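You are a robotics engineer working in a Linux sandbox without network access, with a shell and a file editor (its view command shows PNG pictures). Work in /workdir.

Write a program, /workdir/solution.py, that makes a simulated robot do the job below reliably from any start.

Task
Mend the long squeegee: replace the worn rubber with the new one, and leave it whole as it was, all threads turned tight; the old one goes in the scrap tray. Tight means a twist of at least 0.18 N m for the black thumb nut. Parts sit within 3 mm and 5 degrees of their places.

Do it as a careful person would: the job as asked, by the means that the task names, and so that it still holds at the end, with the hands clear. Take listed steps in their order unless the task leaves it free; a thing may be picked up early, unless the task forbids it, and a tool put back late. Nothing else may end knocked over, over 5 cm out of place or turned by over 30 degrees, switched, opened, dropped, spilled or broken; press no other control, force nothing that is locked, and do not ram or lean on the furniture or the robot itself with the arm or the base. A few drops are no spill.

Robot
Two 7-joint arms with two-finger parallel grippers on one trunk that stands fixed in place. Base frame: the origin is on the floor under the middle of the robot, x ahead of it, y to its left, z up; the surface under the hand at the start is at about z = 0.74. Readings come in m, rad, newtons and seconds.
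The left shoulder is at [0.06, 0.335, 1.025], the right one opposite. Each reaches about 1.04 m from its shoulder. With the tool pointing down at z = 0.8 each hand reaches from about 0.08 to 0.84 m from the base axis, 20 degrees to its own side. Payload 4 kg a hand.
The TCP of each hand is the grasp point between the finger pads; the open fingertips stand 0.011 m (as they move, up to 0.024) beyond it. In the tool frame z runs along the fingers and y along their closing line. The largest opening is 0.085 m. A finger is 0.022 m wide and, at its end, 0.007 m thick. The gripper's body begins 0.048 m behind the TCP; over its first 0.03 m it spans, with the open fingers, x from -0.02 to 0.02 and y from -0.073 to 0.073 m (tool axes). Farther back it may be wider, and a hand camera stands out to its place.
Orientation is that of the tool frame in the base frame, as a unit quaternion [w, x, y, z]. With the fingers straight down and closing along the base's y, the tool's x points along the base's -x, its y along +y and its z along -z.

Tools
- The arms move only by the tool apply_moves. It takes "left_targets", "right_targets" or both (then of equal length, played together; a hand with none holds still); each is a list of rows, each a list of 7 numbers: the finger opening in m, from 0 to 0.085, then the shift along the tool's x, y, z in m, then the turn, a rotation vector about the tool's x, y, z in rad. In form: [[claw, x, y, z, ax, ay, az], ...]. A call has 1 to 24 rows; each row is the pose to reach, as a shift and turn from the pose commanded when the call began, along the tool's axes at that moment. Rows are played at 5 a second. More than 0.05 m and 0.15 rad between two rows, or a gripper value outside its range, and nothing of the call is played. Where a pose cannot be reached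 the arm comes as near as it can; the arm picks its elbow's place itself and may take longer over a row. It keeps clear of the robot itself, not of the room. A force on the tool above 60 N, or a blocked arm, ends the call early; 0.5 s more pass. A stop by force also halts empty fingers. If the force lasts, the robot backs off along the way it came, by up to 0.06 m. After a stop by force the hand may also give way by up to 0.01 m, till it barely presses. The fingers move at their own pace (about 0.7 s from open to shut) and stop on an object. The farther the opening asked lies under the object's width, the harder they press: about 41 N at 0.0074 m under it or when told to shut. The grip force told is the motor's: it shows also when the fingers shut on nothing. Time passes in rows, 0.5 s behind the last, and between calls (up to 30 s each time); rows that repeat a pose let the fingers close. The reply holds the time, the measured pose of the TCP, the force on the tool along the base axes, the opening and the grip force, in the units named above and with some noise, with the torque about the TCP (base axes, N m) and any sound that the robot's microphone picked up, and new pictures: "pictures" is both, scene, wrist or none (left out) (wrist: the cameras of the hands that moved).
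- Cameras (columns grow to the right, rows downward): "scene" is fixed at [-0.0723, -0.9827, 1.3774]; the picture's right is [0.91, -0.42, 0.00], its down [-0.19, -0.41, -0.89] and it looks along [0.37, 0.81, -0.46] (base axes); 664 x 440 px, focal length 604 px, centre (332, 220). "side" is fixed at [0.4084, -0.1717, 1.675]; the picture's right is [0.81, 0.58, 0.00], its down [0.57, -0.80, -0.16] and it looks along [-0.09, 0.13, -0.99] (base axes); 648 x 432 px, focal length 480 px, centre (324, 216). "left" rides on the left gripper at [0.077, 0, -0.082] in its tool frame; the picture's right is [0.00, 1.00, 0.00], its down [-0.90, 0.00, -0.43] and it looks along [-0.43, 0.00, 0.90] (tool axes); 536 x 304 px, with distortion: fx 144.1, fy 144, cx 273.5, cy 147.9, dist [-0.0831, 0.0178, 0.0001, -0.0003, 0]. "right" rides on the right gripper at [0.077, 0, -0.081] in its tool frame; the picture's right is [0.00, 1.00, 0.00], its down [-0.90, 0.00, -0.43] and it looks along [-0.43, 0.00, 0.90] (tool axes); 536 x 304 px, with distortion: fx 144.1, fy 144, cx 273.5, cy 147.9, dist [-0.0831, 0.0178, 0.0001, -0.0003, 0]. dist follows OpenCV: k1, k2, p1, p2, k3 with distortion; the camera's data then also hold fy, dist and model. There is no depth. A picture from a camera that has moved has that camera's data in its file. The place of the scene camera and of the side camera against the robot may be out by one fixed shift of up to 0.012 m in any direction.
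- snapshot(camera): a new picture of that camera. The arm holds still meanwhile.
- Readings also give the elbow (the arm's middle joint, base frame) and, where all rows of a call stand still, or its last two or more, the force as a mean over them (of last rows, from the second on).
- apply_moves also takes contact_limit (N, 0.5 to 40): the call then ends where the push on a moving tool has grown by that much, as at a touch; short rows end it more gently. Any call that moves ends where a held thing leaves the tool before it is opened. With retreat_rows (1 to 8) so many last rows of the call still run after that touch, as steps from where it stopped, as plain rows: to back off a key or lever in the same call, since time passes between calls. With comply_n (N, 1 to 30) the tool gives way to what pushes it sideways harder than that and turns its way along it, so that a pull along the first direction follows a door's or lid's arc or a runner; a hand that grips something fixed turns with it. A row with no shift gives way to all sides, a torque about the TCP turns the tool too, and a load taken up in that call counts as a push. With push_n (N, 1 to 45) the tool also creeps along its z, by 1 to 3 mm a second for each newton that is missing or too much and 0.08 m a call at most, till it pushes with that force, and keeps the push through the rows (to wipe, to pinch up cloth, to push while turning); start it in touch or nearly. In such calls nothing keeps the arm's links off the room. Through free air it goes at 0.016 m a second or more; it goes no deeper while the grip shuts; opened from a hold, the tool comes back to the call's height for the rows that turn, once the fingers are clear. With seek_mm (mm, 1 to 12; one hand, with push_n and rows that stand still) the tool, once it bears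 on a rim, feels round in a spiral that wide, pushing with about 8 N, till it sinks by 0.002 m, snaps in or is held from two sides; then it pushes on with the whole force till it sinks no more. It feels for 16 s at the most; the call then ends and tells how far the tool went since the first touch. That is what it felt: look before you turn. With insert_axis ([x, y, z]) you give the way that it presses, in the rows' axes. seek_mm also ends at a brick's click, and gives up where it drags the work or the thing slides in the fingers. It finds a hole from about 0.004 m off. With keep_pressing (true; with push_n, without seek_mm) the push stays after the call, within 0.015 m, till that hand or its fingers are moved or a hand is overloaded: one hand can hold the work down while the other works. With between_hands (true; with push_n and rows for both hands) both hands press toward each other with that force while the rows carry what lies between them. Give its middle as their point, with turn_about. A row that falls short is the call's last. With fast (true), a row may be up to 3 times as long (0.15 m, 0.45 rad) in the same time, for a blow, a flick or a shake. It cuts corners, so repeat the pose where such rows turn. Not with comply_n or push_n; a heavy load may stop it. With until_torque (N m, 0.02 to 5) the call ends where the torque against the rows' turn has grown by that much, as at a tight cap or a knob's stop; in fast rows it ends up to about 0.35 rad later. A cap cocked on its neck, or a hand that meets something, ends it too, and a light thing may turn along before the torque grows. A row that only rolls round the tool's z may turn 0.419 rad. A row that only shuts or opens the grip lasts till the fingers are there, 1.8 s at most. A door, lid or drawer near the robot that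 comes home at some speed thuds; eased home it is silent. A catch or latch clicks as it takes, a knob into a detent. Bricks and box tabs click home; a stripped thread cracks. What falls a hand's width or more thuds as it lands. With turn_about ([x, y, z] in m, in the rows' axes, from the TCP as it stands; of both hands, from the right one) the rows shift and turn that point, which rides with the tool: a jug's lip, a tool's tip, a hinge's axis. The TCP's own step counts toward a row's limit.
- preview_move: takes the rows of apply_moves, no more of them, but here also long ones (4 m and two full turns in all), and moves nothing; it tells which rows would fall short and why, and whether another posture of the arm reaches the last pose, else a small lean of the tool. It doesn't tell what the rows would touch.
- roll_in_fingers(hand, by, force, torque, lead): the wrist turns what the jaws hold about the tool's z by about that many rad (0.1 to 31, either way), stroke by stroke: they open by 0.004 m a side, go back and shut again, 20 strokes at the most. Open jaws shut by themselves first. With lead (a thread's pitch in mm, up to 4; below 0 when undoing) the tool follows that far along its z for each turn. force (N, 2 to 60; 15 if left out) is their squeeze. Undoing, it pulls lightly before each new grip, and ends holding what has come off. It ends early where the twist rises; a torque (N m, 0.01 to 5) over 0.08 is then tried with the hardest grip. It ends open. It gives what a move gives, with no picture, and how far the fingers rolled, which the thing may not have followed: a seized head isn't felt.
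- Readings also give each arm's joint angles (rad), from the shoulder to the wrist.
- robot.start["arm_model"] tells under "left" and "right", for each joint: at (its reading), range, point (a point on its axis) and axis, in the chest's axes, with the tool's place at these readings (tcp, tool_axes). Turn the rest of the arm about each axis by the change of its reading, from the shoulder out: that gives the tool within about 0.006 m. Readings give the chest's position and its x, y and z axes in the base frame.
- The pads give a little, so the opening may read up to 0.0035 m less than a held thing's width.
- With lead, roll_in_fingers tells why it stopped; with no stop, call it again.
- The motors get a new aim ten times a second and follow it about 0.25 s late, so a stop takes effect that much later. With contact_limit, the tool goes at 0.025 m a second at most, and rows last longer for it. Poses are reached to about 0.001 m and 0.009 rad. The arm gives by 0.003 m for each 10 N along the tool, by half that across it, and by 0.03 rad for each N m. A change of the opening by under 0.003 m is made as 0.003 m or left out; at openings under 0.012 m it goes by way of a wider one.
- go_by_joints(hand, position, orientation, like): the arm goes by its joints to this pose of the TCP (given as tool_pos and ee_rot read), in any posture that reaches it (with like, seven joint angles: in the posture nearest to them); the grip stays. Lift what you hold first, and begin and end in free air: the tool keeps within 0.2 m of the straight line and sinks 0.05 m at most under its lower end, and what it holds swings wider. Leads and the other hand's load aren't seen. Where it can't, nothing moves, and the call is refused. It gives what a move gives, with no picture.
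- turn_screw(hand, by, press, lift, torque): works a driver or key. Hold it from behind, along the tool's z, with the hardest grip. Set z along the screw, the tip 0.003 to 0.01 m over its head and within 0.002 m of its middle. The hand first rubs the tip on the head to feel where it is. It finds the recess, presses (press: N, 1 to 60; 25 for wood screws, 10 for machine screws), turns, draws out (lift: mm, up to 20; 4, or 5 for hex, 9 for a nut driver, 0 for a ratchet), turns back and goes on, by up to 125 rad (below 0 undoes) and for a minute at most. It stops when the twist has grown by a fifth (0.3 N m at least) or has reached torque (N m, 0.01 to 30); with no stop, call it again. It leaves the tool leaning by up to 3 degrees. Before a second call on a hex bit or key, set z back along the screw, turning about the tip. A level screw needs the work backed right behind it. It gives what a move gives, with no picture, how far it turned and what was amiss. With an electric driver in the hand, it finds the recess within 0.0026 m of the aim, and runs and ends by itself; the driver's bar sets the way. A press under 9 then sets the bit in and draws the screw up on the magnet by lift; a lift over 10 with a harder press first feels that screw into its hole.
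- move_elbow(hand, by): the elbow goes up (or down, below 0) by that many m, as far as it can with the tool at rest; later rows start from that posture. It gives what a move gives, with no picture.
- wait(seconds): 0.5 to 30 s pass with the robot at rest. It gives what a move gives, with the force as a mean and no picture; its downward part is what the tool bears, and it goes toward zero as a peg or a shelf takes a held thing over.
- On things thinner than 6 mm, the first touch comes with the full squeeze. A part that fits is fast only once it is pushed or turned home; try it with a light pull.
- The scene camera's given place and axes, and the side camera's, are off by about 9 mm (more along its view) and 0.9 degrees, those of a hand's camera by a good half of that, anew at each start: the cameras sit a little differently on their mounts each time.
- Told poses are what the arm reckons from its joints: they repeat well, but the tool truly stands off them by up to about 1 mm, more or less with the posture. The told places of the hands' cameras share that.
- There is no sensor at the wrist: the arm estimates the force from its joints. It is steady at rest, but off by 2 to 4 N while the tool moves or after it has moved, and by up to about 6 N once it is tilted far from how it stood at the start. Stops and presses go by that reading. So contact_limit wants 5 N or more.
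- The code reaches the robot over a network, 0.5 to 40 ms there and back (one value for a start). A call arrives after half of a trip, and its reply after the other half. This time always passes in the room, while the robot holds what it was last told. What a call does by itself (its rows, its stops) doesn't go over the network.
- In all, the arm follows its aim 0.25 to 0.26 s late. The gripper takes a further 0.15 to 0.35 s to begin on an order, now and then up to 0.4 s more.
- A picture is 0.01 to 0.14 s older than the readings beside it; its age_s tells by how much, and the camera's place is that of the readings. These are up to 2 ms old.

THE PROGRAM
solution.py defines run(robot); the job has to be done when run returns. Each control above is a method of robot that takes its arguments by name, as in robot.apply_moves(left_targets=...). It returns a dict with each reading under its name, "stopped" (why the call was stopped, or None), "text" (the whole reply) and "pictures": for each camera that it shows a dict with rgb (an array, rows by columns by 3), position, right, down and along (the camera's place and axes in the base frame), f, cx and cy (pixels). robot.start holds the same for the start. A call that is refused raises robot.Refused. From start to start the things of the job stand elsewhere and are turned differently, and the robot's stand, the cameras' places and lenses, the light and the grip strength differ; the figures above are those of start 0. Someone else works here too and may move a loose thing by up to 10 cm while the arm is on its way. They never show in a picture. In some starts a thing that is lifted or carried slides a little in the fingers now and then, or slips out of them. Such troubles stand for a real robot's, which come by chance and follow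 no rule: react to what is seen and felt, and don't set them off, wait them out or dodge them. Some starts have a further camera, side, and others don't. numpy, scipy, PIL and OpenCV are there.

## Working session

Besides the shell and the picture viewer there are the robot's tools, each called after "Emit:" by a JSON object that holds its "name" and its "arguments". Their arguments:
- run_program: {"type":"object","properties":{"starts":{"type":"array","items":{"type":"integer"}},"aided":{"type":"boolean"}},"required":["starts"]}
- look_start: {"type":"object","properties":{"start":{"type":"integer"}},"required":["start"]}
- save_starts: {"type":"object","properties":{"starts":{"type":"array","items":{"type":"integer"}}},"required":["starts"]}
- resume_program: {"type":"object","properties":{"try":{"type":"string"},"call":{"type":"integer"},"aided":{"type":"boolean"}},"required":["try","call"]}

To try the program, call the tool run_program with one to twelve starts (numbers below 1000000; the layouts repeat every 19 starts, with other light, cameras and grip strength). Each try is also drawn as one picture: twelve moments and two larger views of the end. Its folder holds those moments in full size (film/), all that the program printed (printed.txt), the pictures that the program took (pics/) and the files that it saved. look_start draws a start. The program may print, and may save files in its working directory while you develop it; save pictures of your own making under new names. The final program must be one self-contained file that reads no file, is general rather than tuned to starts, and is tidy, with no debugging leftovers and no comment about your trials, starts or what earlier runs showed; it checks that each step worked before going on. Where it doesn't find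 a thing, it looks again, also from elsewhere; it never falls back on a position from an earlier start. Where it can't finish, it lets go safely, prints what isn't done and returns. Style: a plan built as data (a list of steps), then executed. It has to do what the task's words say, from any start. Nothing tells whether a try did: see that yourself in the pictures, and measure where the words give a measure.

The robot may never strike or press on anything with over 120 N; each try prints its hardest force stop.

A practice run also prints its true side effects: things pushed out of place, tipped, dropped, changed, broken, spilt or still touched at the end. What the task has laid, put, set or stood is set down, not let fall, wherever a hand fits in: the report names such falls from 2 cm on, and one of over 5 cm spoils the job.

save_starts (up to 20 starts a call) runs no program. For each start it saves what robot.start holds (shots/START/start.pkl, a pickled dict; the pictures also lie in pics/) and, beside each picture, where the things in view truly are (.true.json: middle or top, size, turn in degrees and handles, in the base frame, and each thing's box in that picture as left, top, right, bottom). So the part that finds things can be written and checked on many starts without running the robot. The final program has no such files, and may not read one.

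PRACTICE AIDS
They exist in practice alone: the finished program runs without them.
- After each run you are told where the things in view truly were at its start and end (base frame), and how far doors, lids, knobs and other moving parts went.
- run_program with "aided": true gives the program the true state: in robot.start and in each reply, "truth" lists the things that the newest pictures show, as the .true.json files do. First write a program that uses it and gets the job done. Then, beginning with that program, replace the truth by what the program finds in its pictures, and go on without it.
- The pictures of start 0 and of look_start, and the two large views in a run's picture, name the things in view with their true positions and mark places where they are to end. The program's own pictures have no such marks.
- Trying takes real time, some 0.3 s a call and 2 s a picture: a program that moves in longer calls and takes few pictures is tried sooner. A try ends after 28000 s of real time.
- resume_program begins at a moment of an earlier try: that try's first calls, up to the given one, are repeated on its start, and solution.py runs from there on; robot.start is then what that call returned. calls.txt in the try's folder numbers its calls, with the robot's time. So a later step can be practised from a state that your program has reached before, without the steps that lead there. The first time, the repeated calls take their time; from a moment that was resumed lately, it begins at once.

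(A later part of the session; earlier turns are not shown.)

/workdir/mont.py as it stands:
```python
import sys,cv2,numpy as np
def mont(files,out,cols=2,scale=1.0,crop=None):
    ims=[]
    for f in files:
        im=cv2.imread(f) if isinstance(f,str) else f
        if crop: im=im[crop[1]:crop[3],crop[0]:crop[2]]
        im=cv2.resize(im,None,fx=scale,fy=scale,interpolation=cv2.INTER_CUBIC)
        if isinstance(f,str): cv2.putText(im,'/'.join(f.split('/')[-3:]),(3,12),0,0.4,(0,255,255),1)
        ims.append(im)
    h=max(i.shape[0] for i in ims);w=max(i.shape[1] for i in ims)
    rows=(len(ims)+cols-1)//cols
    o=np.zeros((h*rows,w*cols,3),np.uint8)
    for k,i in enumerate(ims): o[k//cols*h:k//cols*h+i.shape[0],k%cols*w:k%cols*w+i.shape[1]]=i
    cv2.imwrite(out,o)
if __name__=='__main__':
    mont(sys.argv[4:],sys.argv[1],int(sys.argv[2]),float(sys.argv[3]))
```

View /workdir/v/a.png

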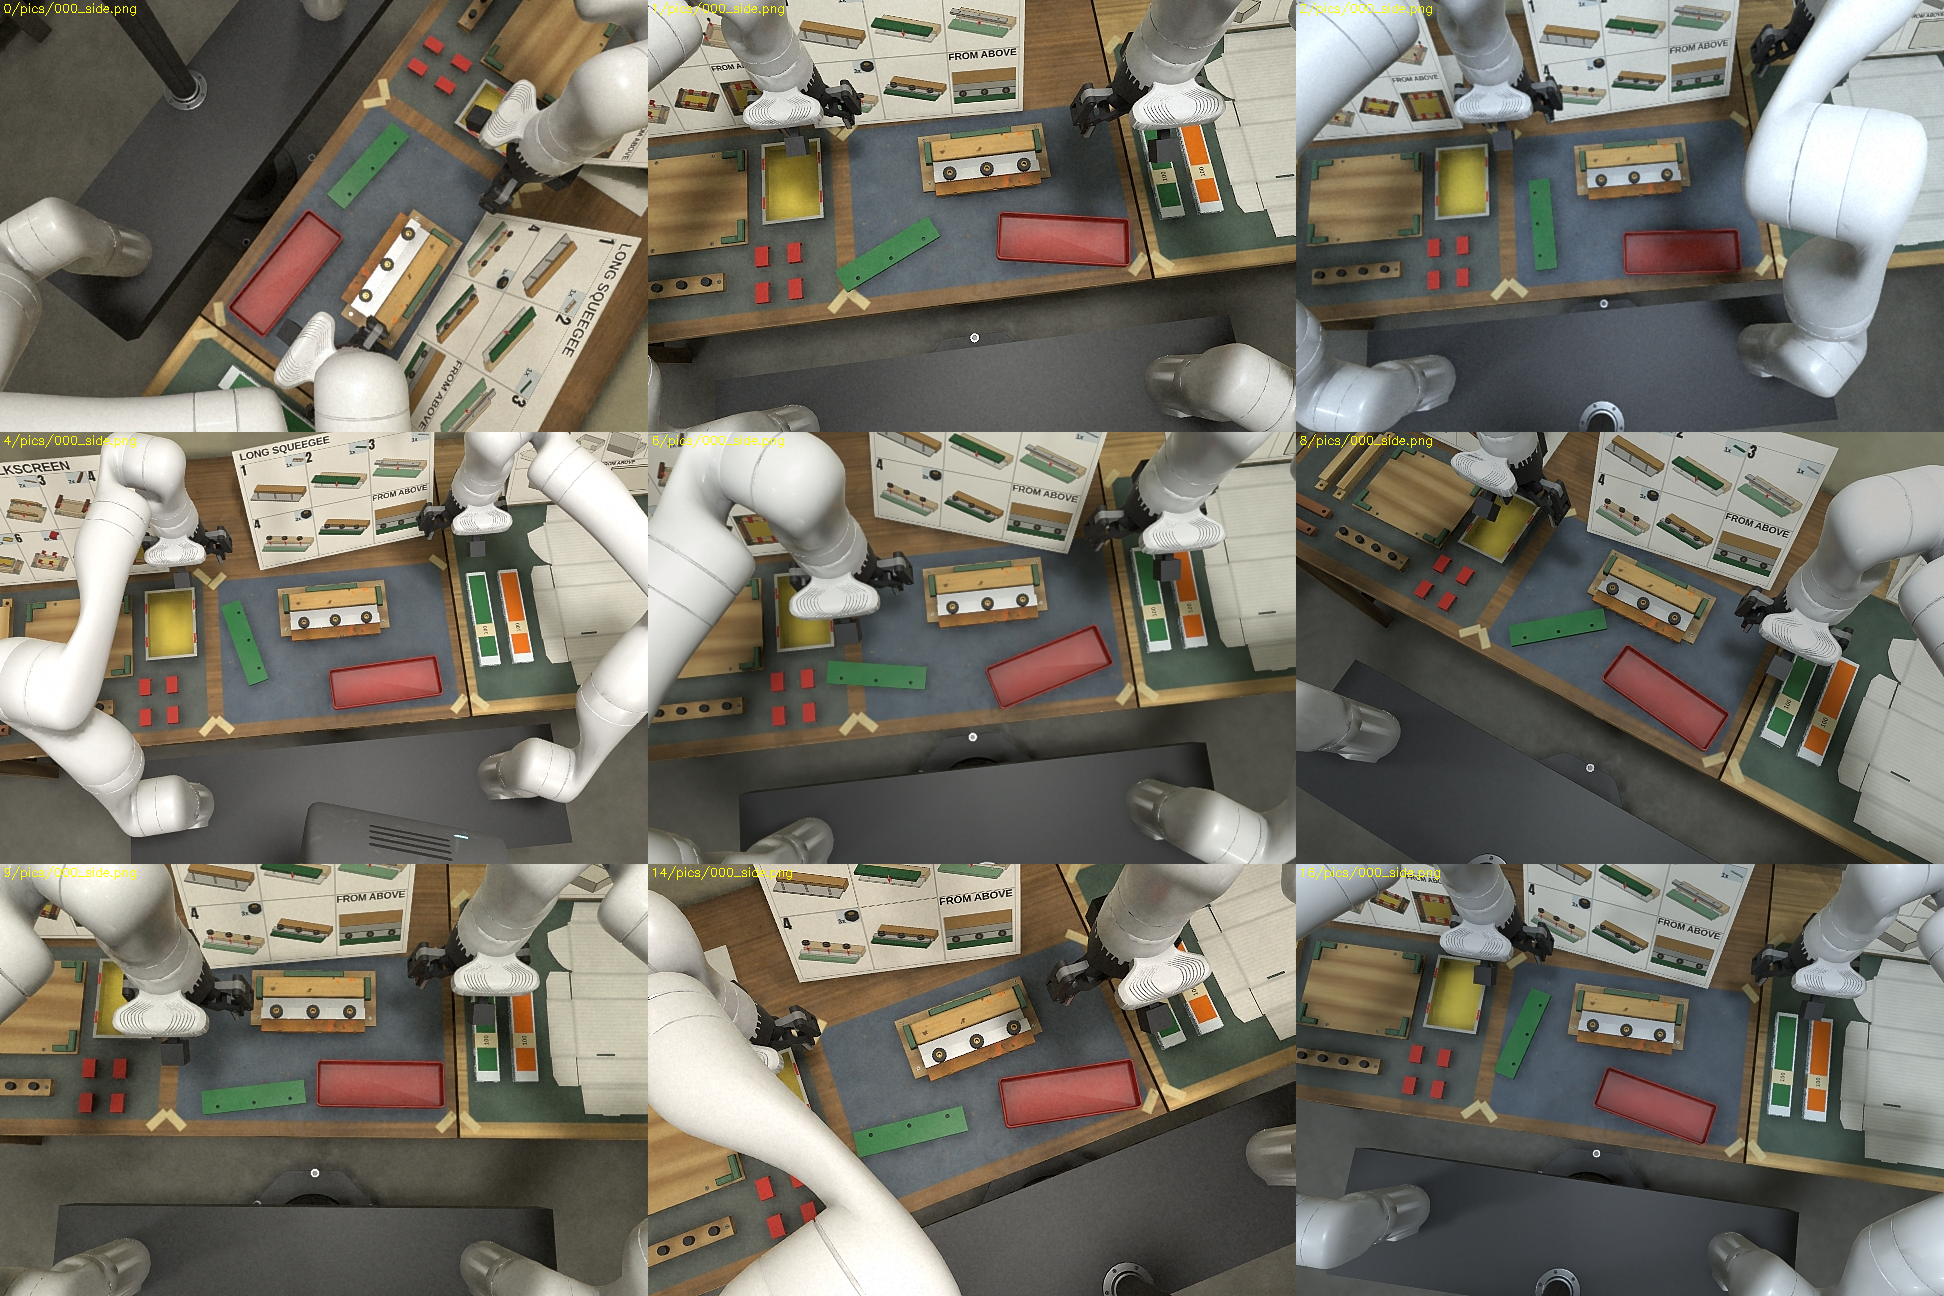

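View /workdir/v/b.png

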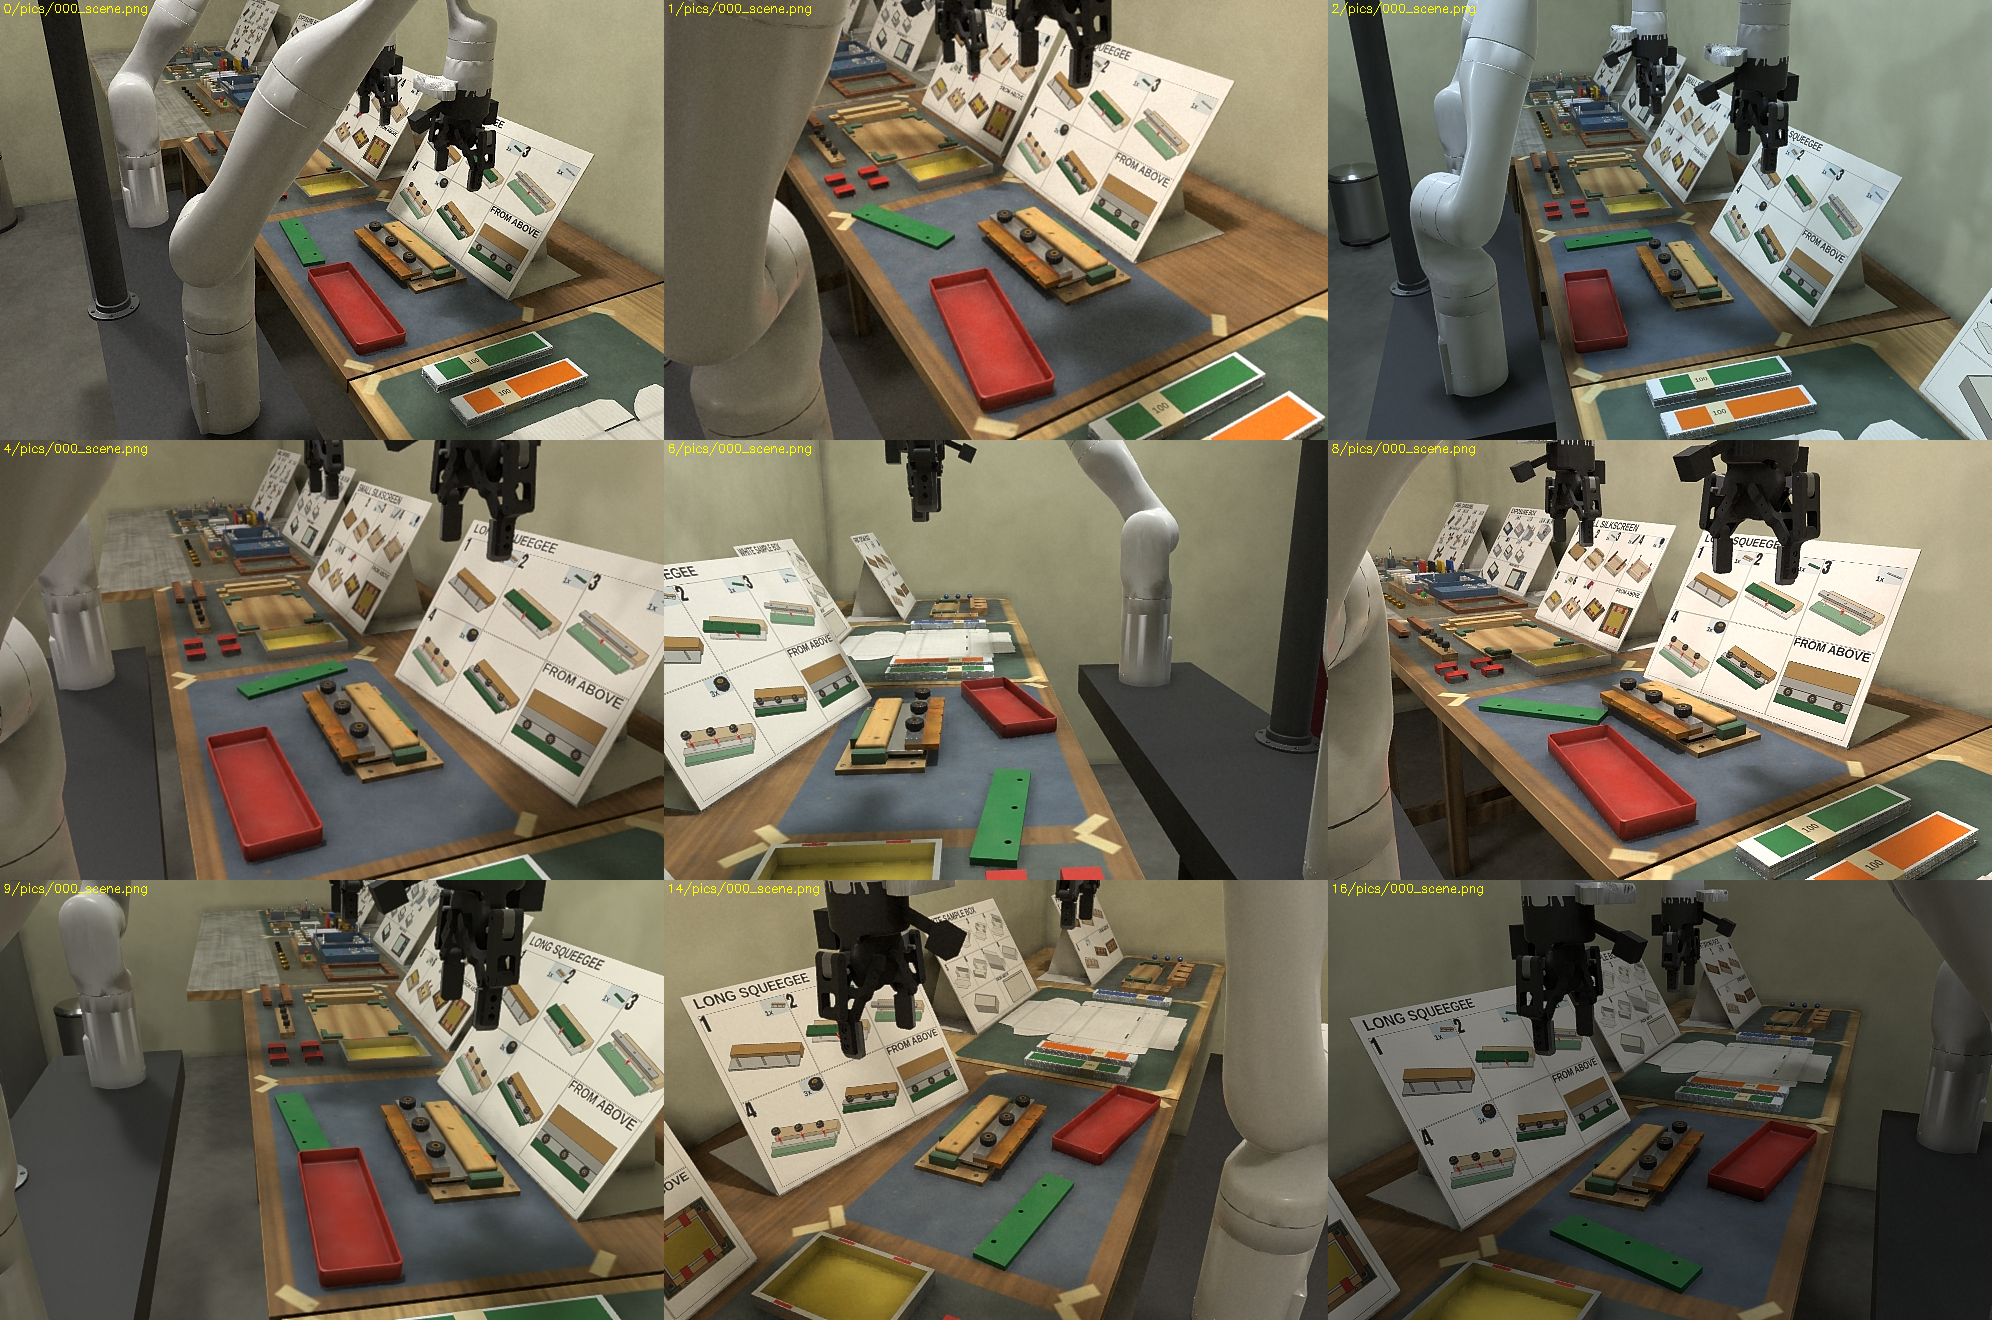

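View /workdir/v/c.png

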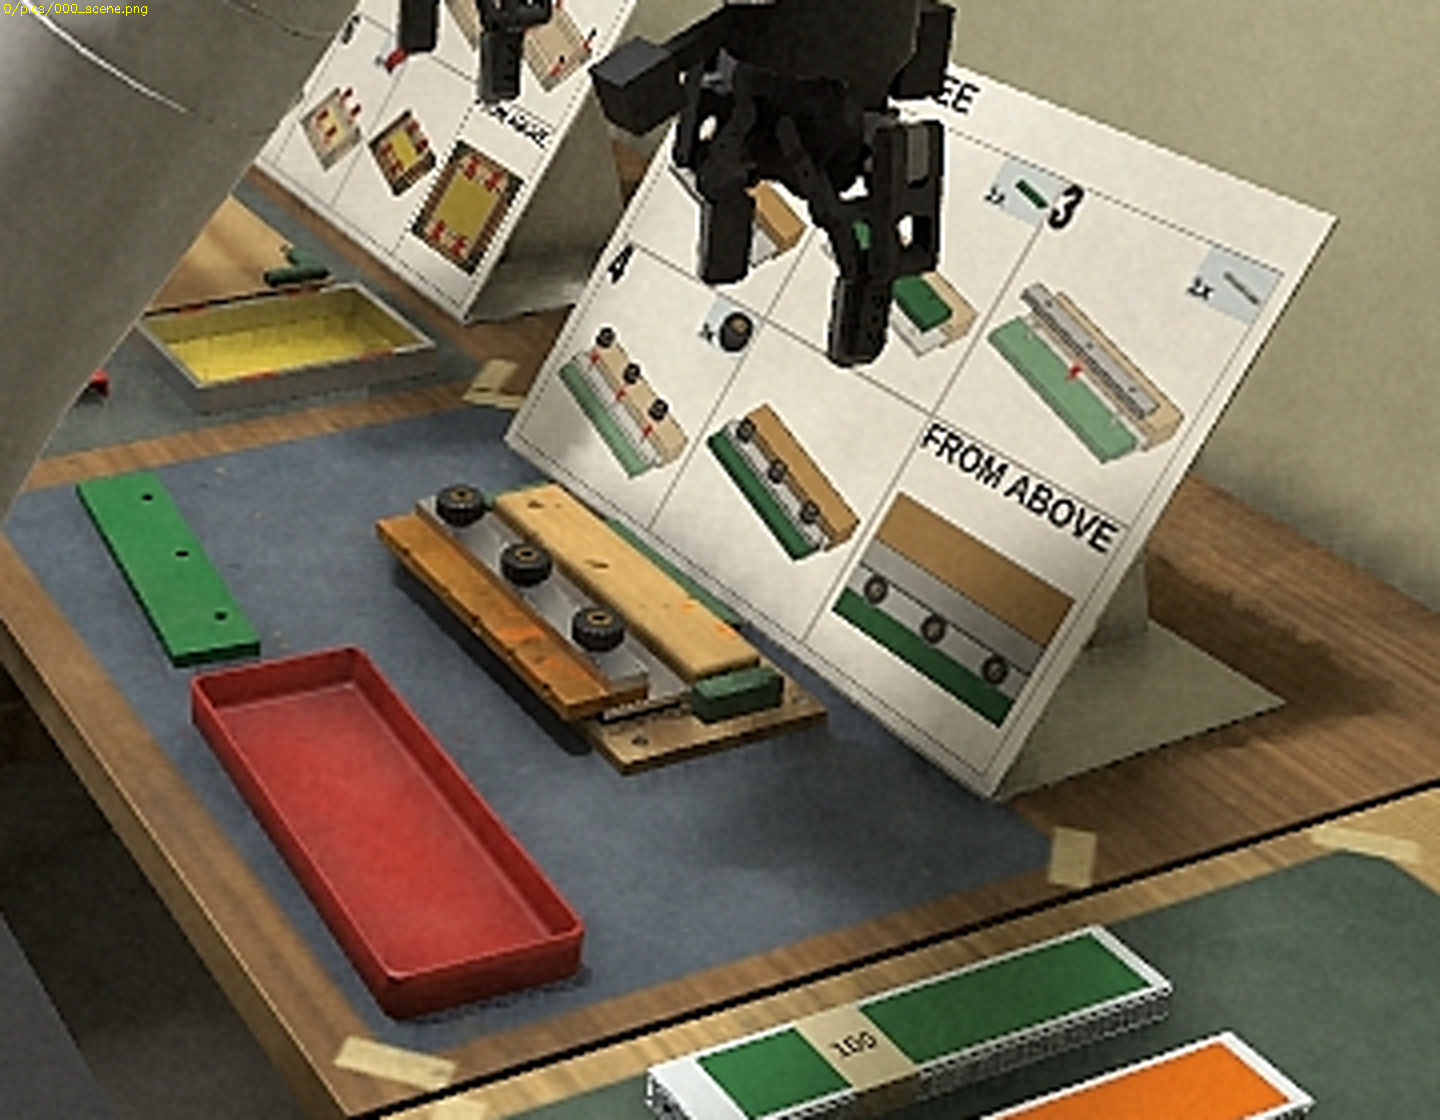

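```bash
cd /workdir; cat > xlib.py <<'E'
import numpy as np, pickle, cv2
from scipy.spatial.transform import Rotation as Rot
DOWN=np.diag([-1.,1.,-1.])
def Rz(a): return Rot.from_rotvec([0,0,a]).as_matrix()
def q2R(q): return Rot.from_quat([q[1],q[2],q[3],q[0]]).as_matrix()
class Arm:
    def __init__(s,robot,side):
        s.r=robot;s.side=side;s.last=robot.start;s.w=robot.start[side+'_width']; s.w=min(s.w,0.085)
    @property
    def p(s): return np.array(s.last[s.side+'_tool_pos'])
    @property
    def R(s): return q2R(s.last[s.side+'_ee_rot'])
    def show(s,tag):
        l=s.last;k=s.side
        e=Rot.from_matrix(s.R@DOWN.T).as_rotvec()
        print(tag,'t',l['clock'],'p',l[k+'_tool_pos'],'rv',np.round(np.degrees(e),2),'F',l[k+'_force'],'T',l[k+'_ft_torque'],'w',l[k+'_width'],'g',l[k+'_grasp_force'],'q',l[k+'_joint angles'],'stop',l['stopped'])
    def extra(s):
        for ln in s.last['text'].split('\n'):
            if not ln.startswith(('left_','right_','clock','chest')): print('    |',ln[:600])
    def go(s,p=None,yaw=None,w=None,step=0.04,R=None,hold=0,**kw):
        p0,R0=s.p,s.R
        p=p0 if p is None else np.array(p,float)
        if R is None: R=R0 if yaw is None else Rz(np.radians(yaw))@DOWN
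        if w is not None: s.w=w
        d=R0.T@(p-p0); rv=Rot.from_matrix(R0.T@R).as_rotvec()
        n=int(max(1,np.ceil(np.linalg.norm(d)/step),np.ceil(np.linalg.norm(rv)/0.14)))
        n=min(n,24-hold)
        rows=[[s.w,*(d*k/n),*(rv*k/n)] for k in range(1,n+1)]
        rows+=[rows[-1]]*hold
        s.last=s.r.apply_moves(**{s.side+'_targets':[[float(x) for x in r] for r in rows]},**kw)
        return s.last
    def call(s,name,**kw):
        s.last=getattr(s.r,name)(**kw); return s.last
def find(tr,name): return [t for t in tr if t['name']==name]
E
cat xlib.py > solution.py; cat >> solution.py <<'E'
def run(robot):
    tr=robot.start['truth']
    nuts=sorted([t['centre'] for t in find(tr,'black thumb nut')],key=lambda c:c[1])
    print(nuts)
    A=Arm(robot,'right'); L=Arm(robot,'left')
    L.go([0.42,0.33,1.0]); L.show('L')
    c=np.array(nuts[1])
    A.go([c[0],c[1],0.92],0,pictures='wrist');A.show('a');A.extra()
    print({k:v for k,v in A.last.items() if k not in('pictures','text','truth')}.keys())
    print(A.last['truth'][:2])
    A.go([c[0],c[1],0.92],0);A.show('a2')
    A.go([c[0],c[1],0.83],0,pictures='wrist');A.show('b')
    A.go([c[0],c[1],0.83],0);A.show('b2')
    A.go([c[0],c[1],0.83],-90,pictures='wrist');A.show('c')
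    A.go([c[0],c[1],0.83],-90);A.show('c2')
    A.go([c[0],c[1],0.83],-180,pictures='wrist');A.show('d')
    A.go([c[0],c[1],0.83],-90,w=0.04);A.show('e')
    A.go([c[0],c[1],0.83],-90,w=0.04);A.show('e')
    A.go([c[0],c[1],0.806],-90,w=0.04,pictures='both');A.show('f')
    r=A.call('roll_in_fingers',hand='right',by=-31,force=30,torque=0.6,lead=-1.0);A.show('roll');A.extra()
    print(r.keys())
    robot.snapshot(camera='right')
    r=robot.snapshot(camera='scene');print(r.keys())
E
```

```text
(no output)
```

Emit:
{"name": "run_program", "arguments": {"starts": [0], "aided": true}}

```text
start 0: the program ran to its end; ended at 95 s after 14 calls; force stops 0; side effects: none; picture: runs/002_start0/film.png
truly, at the start (base frame, m): new rubber middle [0.341, 0.087, 0.744], turned -96.0 degrees; clamp bar middle [0.48, -0.06, 0.775], turned -90.0 degrees; black thumb nut middle [0.48, 0.01, 0.786], turned -90.0 degrees; black thumb nut middle [0.48, -0.06, 0.786], turned -90.0 degrees; black thumb nut middle [0.48, -0.13, 0.786], turned -90.0 degrees; worn rubber middle [0.469, -0.06, 0.766], turned -90.0 degrees; scrap top [0.334, -0.181, 0.744], turned -93.0 degrees; long squeegee middle [0.513, -0.06, 0.768], turned -90.0 degrees; squeegee leaflet middle [0.692, -0.059, 0.873], turned -87.0 degrees; scrap tray middle [0.334, -0.181, 0.752], turned -93.0 degrees; green bundle middle [0.465, -0.4, 0.748], turned 0.0 degrees; yellow mesh panel middle [0.515, 0.313, 0.75], turned 0.0 degrees; red frame clip middle [0.374, 0.315, 0.748], turned -90.0 degrees; orange bundle middle [0.465, -0.475, 0.748], turned 0.0 degrees; red frame clip middle [0.306, 0.315, 0.748], turned -90.0 degrees; red frame clip middle [0.374, 0.375, 0.748], turned -90.0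 degrees
truly, at the end (base frame, m): new rubber middle [0.341, 0.087, 0.744], turned -96.0 degrees; clamp bar middle [0.48, -0.061, 0.775], turned -90.0 degrees; black thumb nut middle [0.48, 0.009, 0.786], turned -90.0 degrees; black thumb nut middle [0.48, -0.061, 0.789], turned 60.0 degrees; black thumb nut middle [0.48, -0.131, 0.786], turned -90.0 degrees; worn rubber middle [0.469, -0.061, 0.766], turned -90.0 degrees; scrap top [0.334, -0.181, 0.744], turned -93.0 degrees; long squeegee middle [0.513, -0.06, 0.768], turned -90.0 degrees; scrap tray middle [0.334, -0.181, 0.752], turned -93.0 degrees; squeegee leaflet middle [0.692, -0.059, 0.873], turned -87.0 degrees; red frame clip middle [0.374, 0.315, 0.748], turned -90.0 degrees; red frame clip middle [0.374, 0.375, 0.748], turned -90.0 degrees; yellow mesh panel middle [0.515, 0.313, 0.75], turned 0.0 degrees; red frame clip middle [0.306, 0.315, 0.748], turned -90.0 degrees; red frame clip middle [0.306, 0.375, 0.748], turned -90.0 degrees; corner pin middle [0.335, 0.469, 0.76], turned -90.0 degrees
t_top_z': [0.74, 0.749]}, {'name': 'clamp bar', 'centre': [0.48, -0.06, 0.775], 'size': [0.2, 0.022, 0.008], 'yaw': -90.0, 'tilt': 0, 'foot_top_z': [0.771, 0.779]}]
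a2 t 4.9 p [0.4804, -0.0594, 0.9196] rv [-0.11  0.11  0.  ] F [-0.6, 1.3, 2.9] T [-0.28, -0.13, 0.08] w 0.0851 g 0.0 q [0.075, 0.737, -0.885, 1.487, 0.592, 1.203, 2.094] stop None
b t 6.0 p [0.4802, -0.0599, 0.8297] rv [0.23 0.11 0.11] F [1.2, 0.4, 3.5] T [-0.11, 0.16, 0.05] w 0.0851 g 0.0 q [0.106, 0.85, -0.801, 1.602, 0.693, 0.995, 2.016] stop None
b2 t 7.4 p [0.4795, -0.0595, 0.8298] rv [ 0.11 -0.34  0.11] F [-0.2, 1.3, 2.8] T [-0.2, -0.02, 0.04] w 0.0851 g 0.0 q [0.112, 0.843, -0.796, 1.609, 0.7, 0.988, 2.004] stop None
c t 10.3 p [0.48, -0.0598, 0.8299] rv [ -0.25   0.13 -90.16] F [-0.6, 0.6, 2.2] T [-0.15, -0.02, -0.03] w 0.0851 g 0.1 q [0.323, 0.733, -0.4, 1.606, 0.344, 0.88, 0.714] stop None
c2 t 11.1 p [0.4806, -0.0603, 0.8298] rv [ -0.13  -0.38 -90.08] F [0.2, 0.8, 3.3] T [-0.17, 0.09, -0.06] w 0.0851 g 0.0 q [0.33, 0.73, -0.396, 1.609, 0.351, 0.874, 0.709] stop None
d t 14.0 p [0.4801, -0.06, 0.8303] rv [ -0.18  -0.36 179.77] F [-0.1, 1.0, 1.7] T [-0.21, -0.1, 0.03] w 0.0851 g 0.3 q [0.581, 0.682, 0.023, 1.625, -0.023, 0.831, -0.553] stop None
e t 16.9 p [0.479, -0.0606, 0.8298] rv [  0.13   0.13 -89.51] F [-0.4, 1.1, 1.7] T [-0.27, -0.01, 0.05] w 0.04 g 0.0 q [0.319, 0.728, -0.403, 1.616, 0.347, 0.867, 0.721] stop None
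e t 17.6 p [0.4803, -0.0598, 0.8303] rv [ -0.38  -0.13 -90.16] F [0.5, 1.1, 2.1] T [-0.34, 0.07, -0.02] w 0.04 g 0.1 q [0.328, 0.733, -0.398, 1.602, 0.346, 0.883, 0.712] stop None
f t 18.3 p [0.4803, -0.0595, 0.8068] rv [  0.13  -0.   -90.08] F [-0.4, 1.7, 4.2] T [-0.44, -0.12, -0.03] w 0.04 g 0.1 q [0.333, 0.766, -0.384, 1.63, 0.363, 0.815, 0.7] stop None
roll t 94.9 p [0.4788, -0.0608, 0.8105] rv [ 0.36  0.48 59.33] F [0.1, 1.2, 1.6] T [-0.26, -0.09, 0.06] w 0.0387 g 0.1 q [0.023, 0.977, -0.995, 1.611, 0.899, 1.079, 2.902] stop None
    | fingers rolled: -15.184
    | strokes: 6
dict_keys(['stopped', 'text', 'clock', 'left_tool_pos', 'left_ee_rot', 'left_force', 'left_mean force', 'left_ft_torque', 'left_width', 'left_grasp_force', 'left_joint angles', 'left_elbow', 'right_tool_pos', 'right_ee_rot', 'right_force', 'right_mean force', 'right_ft_torque', 'right_width', 'right_grasp_force', 'right_joint angles', 'right_elbow', 'chest position', 'chest axes', 'fingers rolled', 'strokes', 'truth', 'pictures'])
dict_keys(['stopped', 'text', 'taken', 'truth', 'pictures'])
```

```bash
cd /workdir; ls runs/002_start0 runs/002_start0/*/; head -c 1500 runs/002_start0/printed.txt; cat runs/002_start0/calls.txt; cd runs/002_start0/pics; python3 ../../../mont.py /workdir/v/a.png 2 1.8 $(ls *right.png | tail -6)
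```

```text
runs/002_start0:
calls.txt
film
film.png
pics
printed.txt
solution.py

runs/002_start0/film/:
00_0s.png
01_6s.png
02_6s.png
03_11s.png
04_17s.png
05_17s.png
06_18s.png
07_18s.png
08_95s.png
09_95s.png
10_95s.png
11_95s.png

runs/002_start0/pics/:
000_left.json
000_left.png
000_right.json
000_right.png
000_scene.json
000_scene.png
000_side.json
000_side.png
002_right.json
002_right.png
004_right.json
004_right.png
007_right.json
007_right.png
010_right.json
010_right.png
014_right.json
014_right.png
014_scene.json
014_scene.png
017_right.json
017_right.png
018_scene.json
018_scene.png
[[0.48, -0.13, 0.786], [0.48, -0.06, 0.786], [0.48, 0.01, 0.786]]
L t 1.9 p [0.4204, 0.3301, 0.9996] rv [ 0.   -0.11  0.11] F [-0.4, -1.1, 0.1] T [0.19, -0.14, -0.04] w 0.0851 g 0.0 q [-0.522, 0.229, -0.63, 1.806, 0.147, 1.152, 2.985] stop None
a t 4.2 p [0.4797, -0.0609, 0.9207] rv [-0.11  0.11  0.  ] F [0.2, 1.9, 2.1] T [-0.33, 0.0, 0.11] w 0.0851 g 0.0 q [0.072, 0.735, -0.887, 1.489, 0.59, 1.203, 2.094] stop None
    | right joints allow a turn about the tool's z of: [6.283, -1.396]
dict_keys(['stopped', 'clock', 'left_tool_pos', 'left_ee_rot', 'left_force', 'left_ft_torque', 'left_width', 'left_grasp_force', 'left_joint angles', 'left_elbow', 'right_tool_pos', 'right_ee_rot', 'right_force', 'right_ft_torque', 'right_width', 'right_grasp_force', 'right_joint angles', 'right_elbow', "right joints allow a turn about the tool's z of", 'chest position', 'chest axes'])
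[{'name': 'new rubber', 'centre': [0.341, 0.087, 0.744], 'size': [0.2, 0.046, 0.009], 'yaw': -96.0, 'tilt': 0, 'foot_top_z': [0.74, 0.749]}, {'name': 'clamp bar', 'centre': [0.48, -0.06, 0.775], 'size': [0.2, 0.022, 0.008], 'yaw': -90.0, 'tilt': 0, 'foot_top_z': [0.771, 0.779]}]
a2 t 4.9 p [0.4804, -0.0594, 0.9196] rv [-0.11  0.11  0.  ] F [-0.6, 1.3, 2.9] T [-0.28, -0.13, 0.08] w 0.0851 g 0.0 q [0.075, 0.737, -0.885, 1.487, 0.592, 1.203, 2.094] stop None
b t 6.0 p [0.4802, -0.0599, 0.8297] rv [0.23 0.11 0.11] F [1.2, 0.4, 3.5] T [-0.11, 0.16, 0.05] w 0.0851 g 0.0 q [0.106, 0.85, -0.801, 1.602, 0.693, 0.995, 2.011 1.9 s apply_moves
2 4.2 s apply_moves
3 4.9 s apply_moves
4 6.0 s apply_moves
5 7.4 s apply_moves
6 10.3 s apply_moves
7 11.1 s apply_moves
8 14.0 s apply_moves
9 16.9 s apply_moves
10 17.6 s apply_moves
11 18.3 s apply_moves
12 94.9 s roll_in_fingers
13 94.9 s snapshot
14 94.9 s snapshot
```

View /workdir/v/a.png

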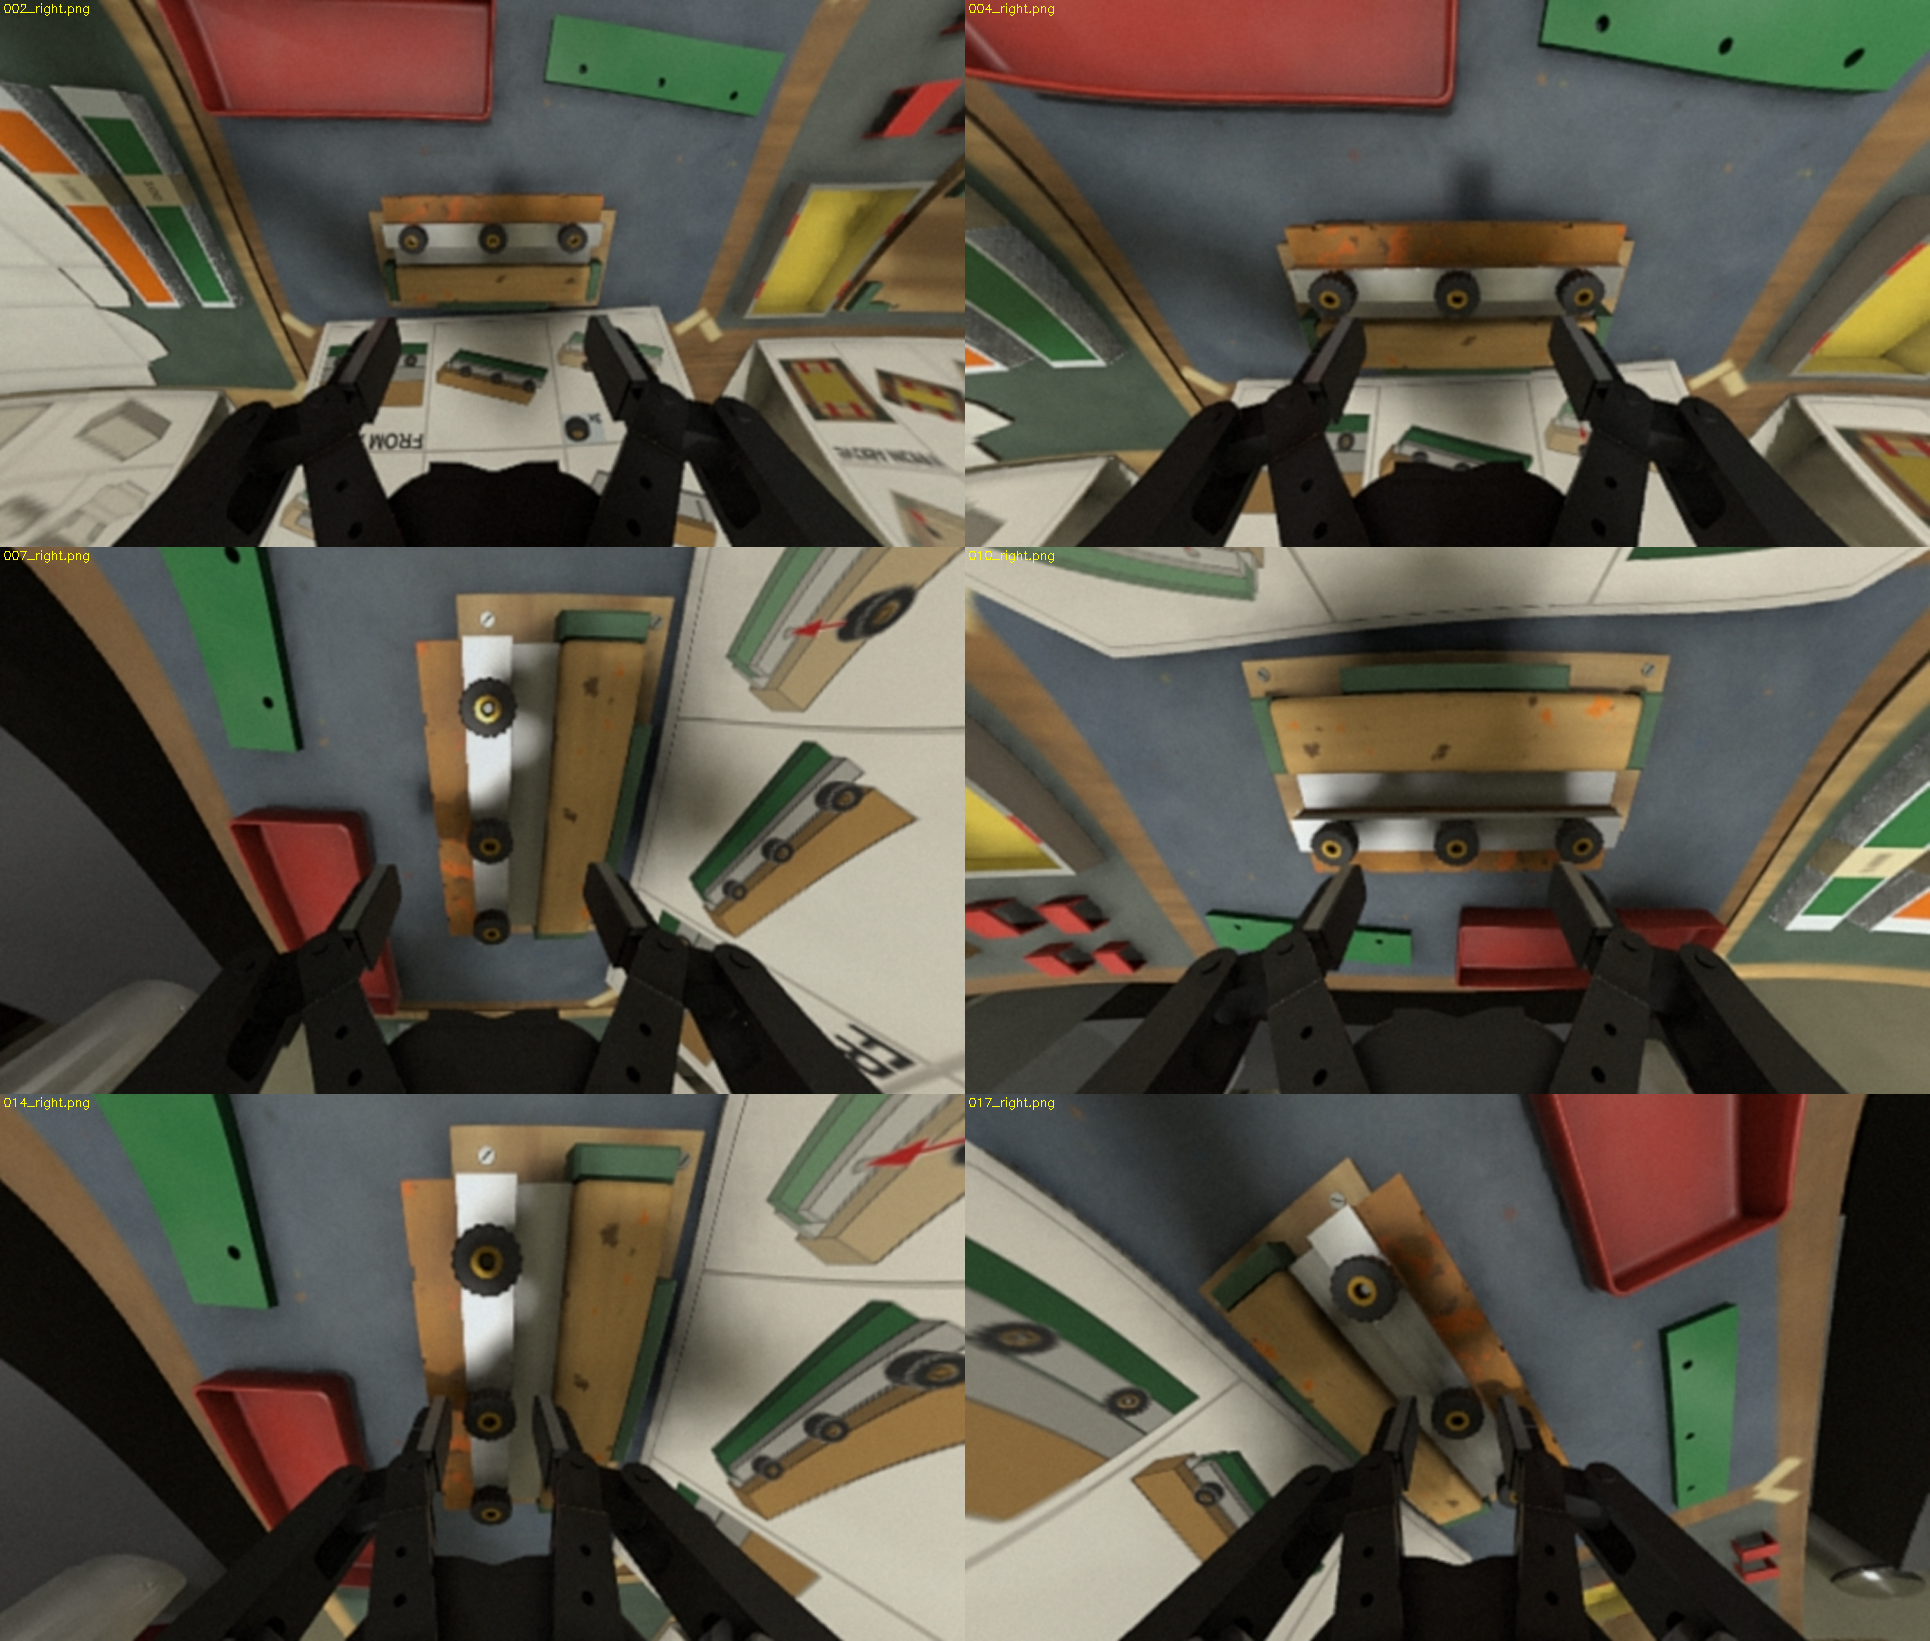

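```bash
cd /workdir; cat xlib.py > solution.py; cat >> solution.py <<'E'
def run(robot):
    A=Arm(robot,'right'); A.w=0.0387
    for i in range(3):
        r=A.call('roll_in_fingers',hand='right',by=-31,force=30,lead=-1.0);A.show('roll');A.extra()
        robot.snapshot(camera='right')
        print([ (t['centre'],t['yaw'],t['tilt']) for t in find(robot.snapshot(camera='side')['truth'],'black thumb nut')])
        if A.last['right_width']<0.03: break
    A.w=0.02
    A.go(A.p+[0,0,0.03],pictures='both');A.show('up');A.extra()
    print([ (t['centre'],t['yaw'],t['tilt']) for t in find(A.last['truth'],'black thumb nut')])
    A.go(A.p+[0,0,0.02],0,pictures='both');A.show('up');A.extra()
    for d in [(0,0,0),(0,0,0),(0.001,0,0),(0.001,0,0),(0.001,0,0),(-0.001,0,0),(-0.001,0,0),(-0.001,0,0),(0,0.0005,0),(0,0.0005,0),(0,0.0005,0),(0,-0.0005,0),(0,-0.0005,0),(0,-0.0005,0),(0,0,0),(0.03,0,0),(0,0,0),(-0.03,0,0),(0,0,0)]:
        A.last=robot.apply_moves(right_targets=[[0.02,*d,0,0,0]]);A.show(str(d))
E
```

```text
(no output)
```

Emit:
{"name": "resume_program", "arguments": {"try": "runs/002_start0", "call": 12, "aided": true}}

```text
start 0: the program ran to its end; ended at 252 s after 27 calls; force stops 0; side effects: sq nut1 is still touched; picture: runs/003_start0/film.png
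truly, at the start (base frame, m): new rubber middle [0.341, 0.087, 0.744], turned -96.0 degrees; clamp bar middle [0.48, -0.06, 0.775], turned -90.0 degrees; black thumb nut middle [0.48, 0.01, 0.786], turned -90.0 degrees; black thumb nut middle [0.48, -0.06, 0.786], turned -90.0 degrees; black thumb nut middle [0.48, -0.13, 0.786], turned -90.0 degrees; worn rubber middle [0.469, -0.06, 0.766], turned -90.0 degrees; scrap top [0.334, -0.181, 0.744], turned -93.0 degrees; long squeegee middle [0.513, -0.06, 0.768], turned -90.0 degrees; squeegee leaflet middle [0.692, -0.059, 0.873], turned -87.0 degrees; scrap tray middle [0.334, -0.181, 0.752], turned -93.0 degrees; green bundle middle [0.465, -0.4, 0.748], turned 0.0 degrees; yellow mesh panel middle [0.515, 0.313, 0.75], turned 0.0 degrees; red frame clip middle [0.374, 0.315, 0.748], turned -90.0 degrees; orange bundle middle [0.465, -0.475, 0.748], turned 0.0 degrees; red frame clip middle [0.306, 0.315, 0.748], turned -90.0 degrees; red frame clip middle [0.374, 0.375, 0.748], turned -90.0 degrees
truly, at the end (base frame, m): new rubber middle [0.341, 0.087, 0.744], turned -96.0 degrees; clamp bar middle [0.48, -0.06, 0.775], turned -90.0 degrees; black thumb nut middle [0.48, 0.01, 0.786], turned -90.0 degrees; black thumb nut middle [0.479, -0.059, 0.848], turned 0.0 degrees; black thumb nut middle [0.48, -0.13, 0.786], turned -90.0 degrees; worn rubber middle [0.469, -0.06, 0.766], turned -90.0 degrees; scrap top [0.334, -0.181, 0.744], turned -93.0 degrees; long squeegee middle [0.513, -0.06, 0.768], turned -90.0 degrees; squeegee leaflet middle [0.692, -0.059, 0.873], turned -87.0 degrees; scrap tray middle [0.334, -0.181, 0.752], turned -93.0 degrees; red frame clip middle [0.374, 0.315, 0.748], turned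 -90.0 degrees; red frame clip middle [0.374, 0.375, 0.748], turned -90.0 degrees; yellow mesh panel middle [0.515, 0.313, 0.75], turned 0.0 degrees; red frame clip middle [0.306, 0.315, 0.748], turned -90.0 degrees; red frame clip middle [0.306, 0.375, 0.748], turned -90.0 degrees; corner pin middle [0.335, 0.469, 0.76], turned -90.0 degrees
1.065, 2.072] stop None
(-0.001, 0, 0) t 243.3 p [0.4784, -0.0587, 0.8704] rv [0.23 0.11 0.23] F [-0.2, 0.2, 1.6] T [-0.17, 0.0, 0.02] w 0.0259 g 25.7 q [0.106, 0.777, -0.806, 1.564, 0.613, 1.066, 2.073] stop None
(-0.001, 0, 0) t 244.0 p [0.4796, -0.0581, 0.8702] rv [0.23 0.11 0.23] F [-0.3, 0.7, 1.4] T [-0.23, -0.05, 0.0] w 0.0259 g 25.3 q [0.108, 0.78, -0.805, 1.559, 0.613, 1.068, 2.075] stop None
(0, 0.0005, 0) t 244.7 p [0.4796, -0.0581, 0.8705] rv [0.23 0.   0.23] F [-0.3, 0.6, 1.3] T [-0.24, -0.05, 0.01] w 0.0259 g 25.4 q [0.108, 0.78, -0.805, 1.559, 0.613, 1.068, 2.075] stop None
(0, 0.0005, 0) t 245.4 p [0.4796, -0.0581, 0.8705] rv [0.23 0.   0.23] F [-0.3, 0.8, 1.3] T [-0.26, -0.04, 0.01] w 0.0259 g 24.6 q [0.108, 0.78, -0.805, 1.559, 0.613, 1.068, 2.075] stop None
(0, 0.0005, 0) t 246.1 p [0.4792, -0.057, 0.8704] rv [0.23 0.   0.23] F [-2.8, 0.4, 1.7] T [-0.2, -0.37, -0.04] w 0.0259 g 25.3 q [0.11, 0.78, -0.805, 1.559, 0.613, 1.068, 2.073] stop None
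(0, -0.0005, 0) t 246.8 p [0.4793, -0.057, 0.8706] rv [0.23 0.   0.23] F [-2.8, 0.2, 1.6] T [-0.17, -0.37, -0.04] w 0.0259 g 25.0 q [0.11, 0.78, -0.805, 1.557, 0.613, 1.068, 2.073] stop None
(0, -0.0005, 0) t 247.6 p [0.4798, -0.0584, 0.8706] rv [0.34 0.11 0.23] F [-2.0, -0.4, 2.3] T [-0.08, -0.25, -0.05] w 0.0259 g 25.7 q [0.106, 0.78, -0.805, 1.559, 0.613, 1.068, 2.077] stop None
(0, -0.0005, 0) t 248.3 p [0.4798, -0.0583, 0.8707] rv [0.23 0.   0.23] F [-2.0, -0.3, 2.2] T [-0.09, -0.25, -0.04] w 0.0259 g 25.6 q [0.106, 0.78, -0.805, 1.559, 0.613, 1.068, 2.077] stop None
(0, 0, 0) t 249.0 p [0.4798, -0.0583, 0.8707] rv [0.23 0.   0.23] F [-1.9, -0.3, 2.2] T [-0.1, -0.24, -0.05] w 0.0259 g 25.5 q [0.106, 0.78, -0.805, 1.559, 0.613, 1.068, 2.077] stop None
(0.03, 0, 0) t 249.7 p [0.4497, -0.0592, 0.8703] rv [ 0.23 -0.11  0.23] F [-0.3, 1.0, 2.6] T [-0.12, -0.05, 0.01] w 0.0259 g 24.8 q [0.112, 0.735, -0.813, 1.655, 0.606, 1.019, 2.021] stop None
(0, 0, 0) t 250.4 p [0.4496, -0.0589, 0.8703] rv [0.23 0.11 0.23] F [-0.2, 1.6, 2.3] T [-0.2, -0.03, -0.02] w 0.0259 g 25.1 q [0.112, 0.735, -0.815, 1.653, 0.606, 1.021, 2.023] stop None
(-0.03, 0, 0) t 251.1 p [0.4793, -0.0582, 0.8704] rv [0.23 0.11 0.23] F [-1.0, 0.0, 0.2] T [-0.07, -0.2, -0.02] w 0.0259 g 25.7 q [0.108, 0.778, -0.805, 1.56, 0.613, 1.068, 2.075] stop None
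(0, 0, 0) t 251.8 p [0.4795, -0.0585, 0.8705] rv [ 0.   -0.11  0.23] F [-0.3, -0.2, 2.5] T [-0.08, -0.1, -0.02] w 0.0259 g 25.8 q [0.11, 0.778, -0.803, 1.56, 0.614, 1.068, 2.072] stop None
```

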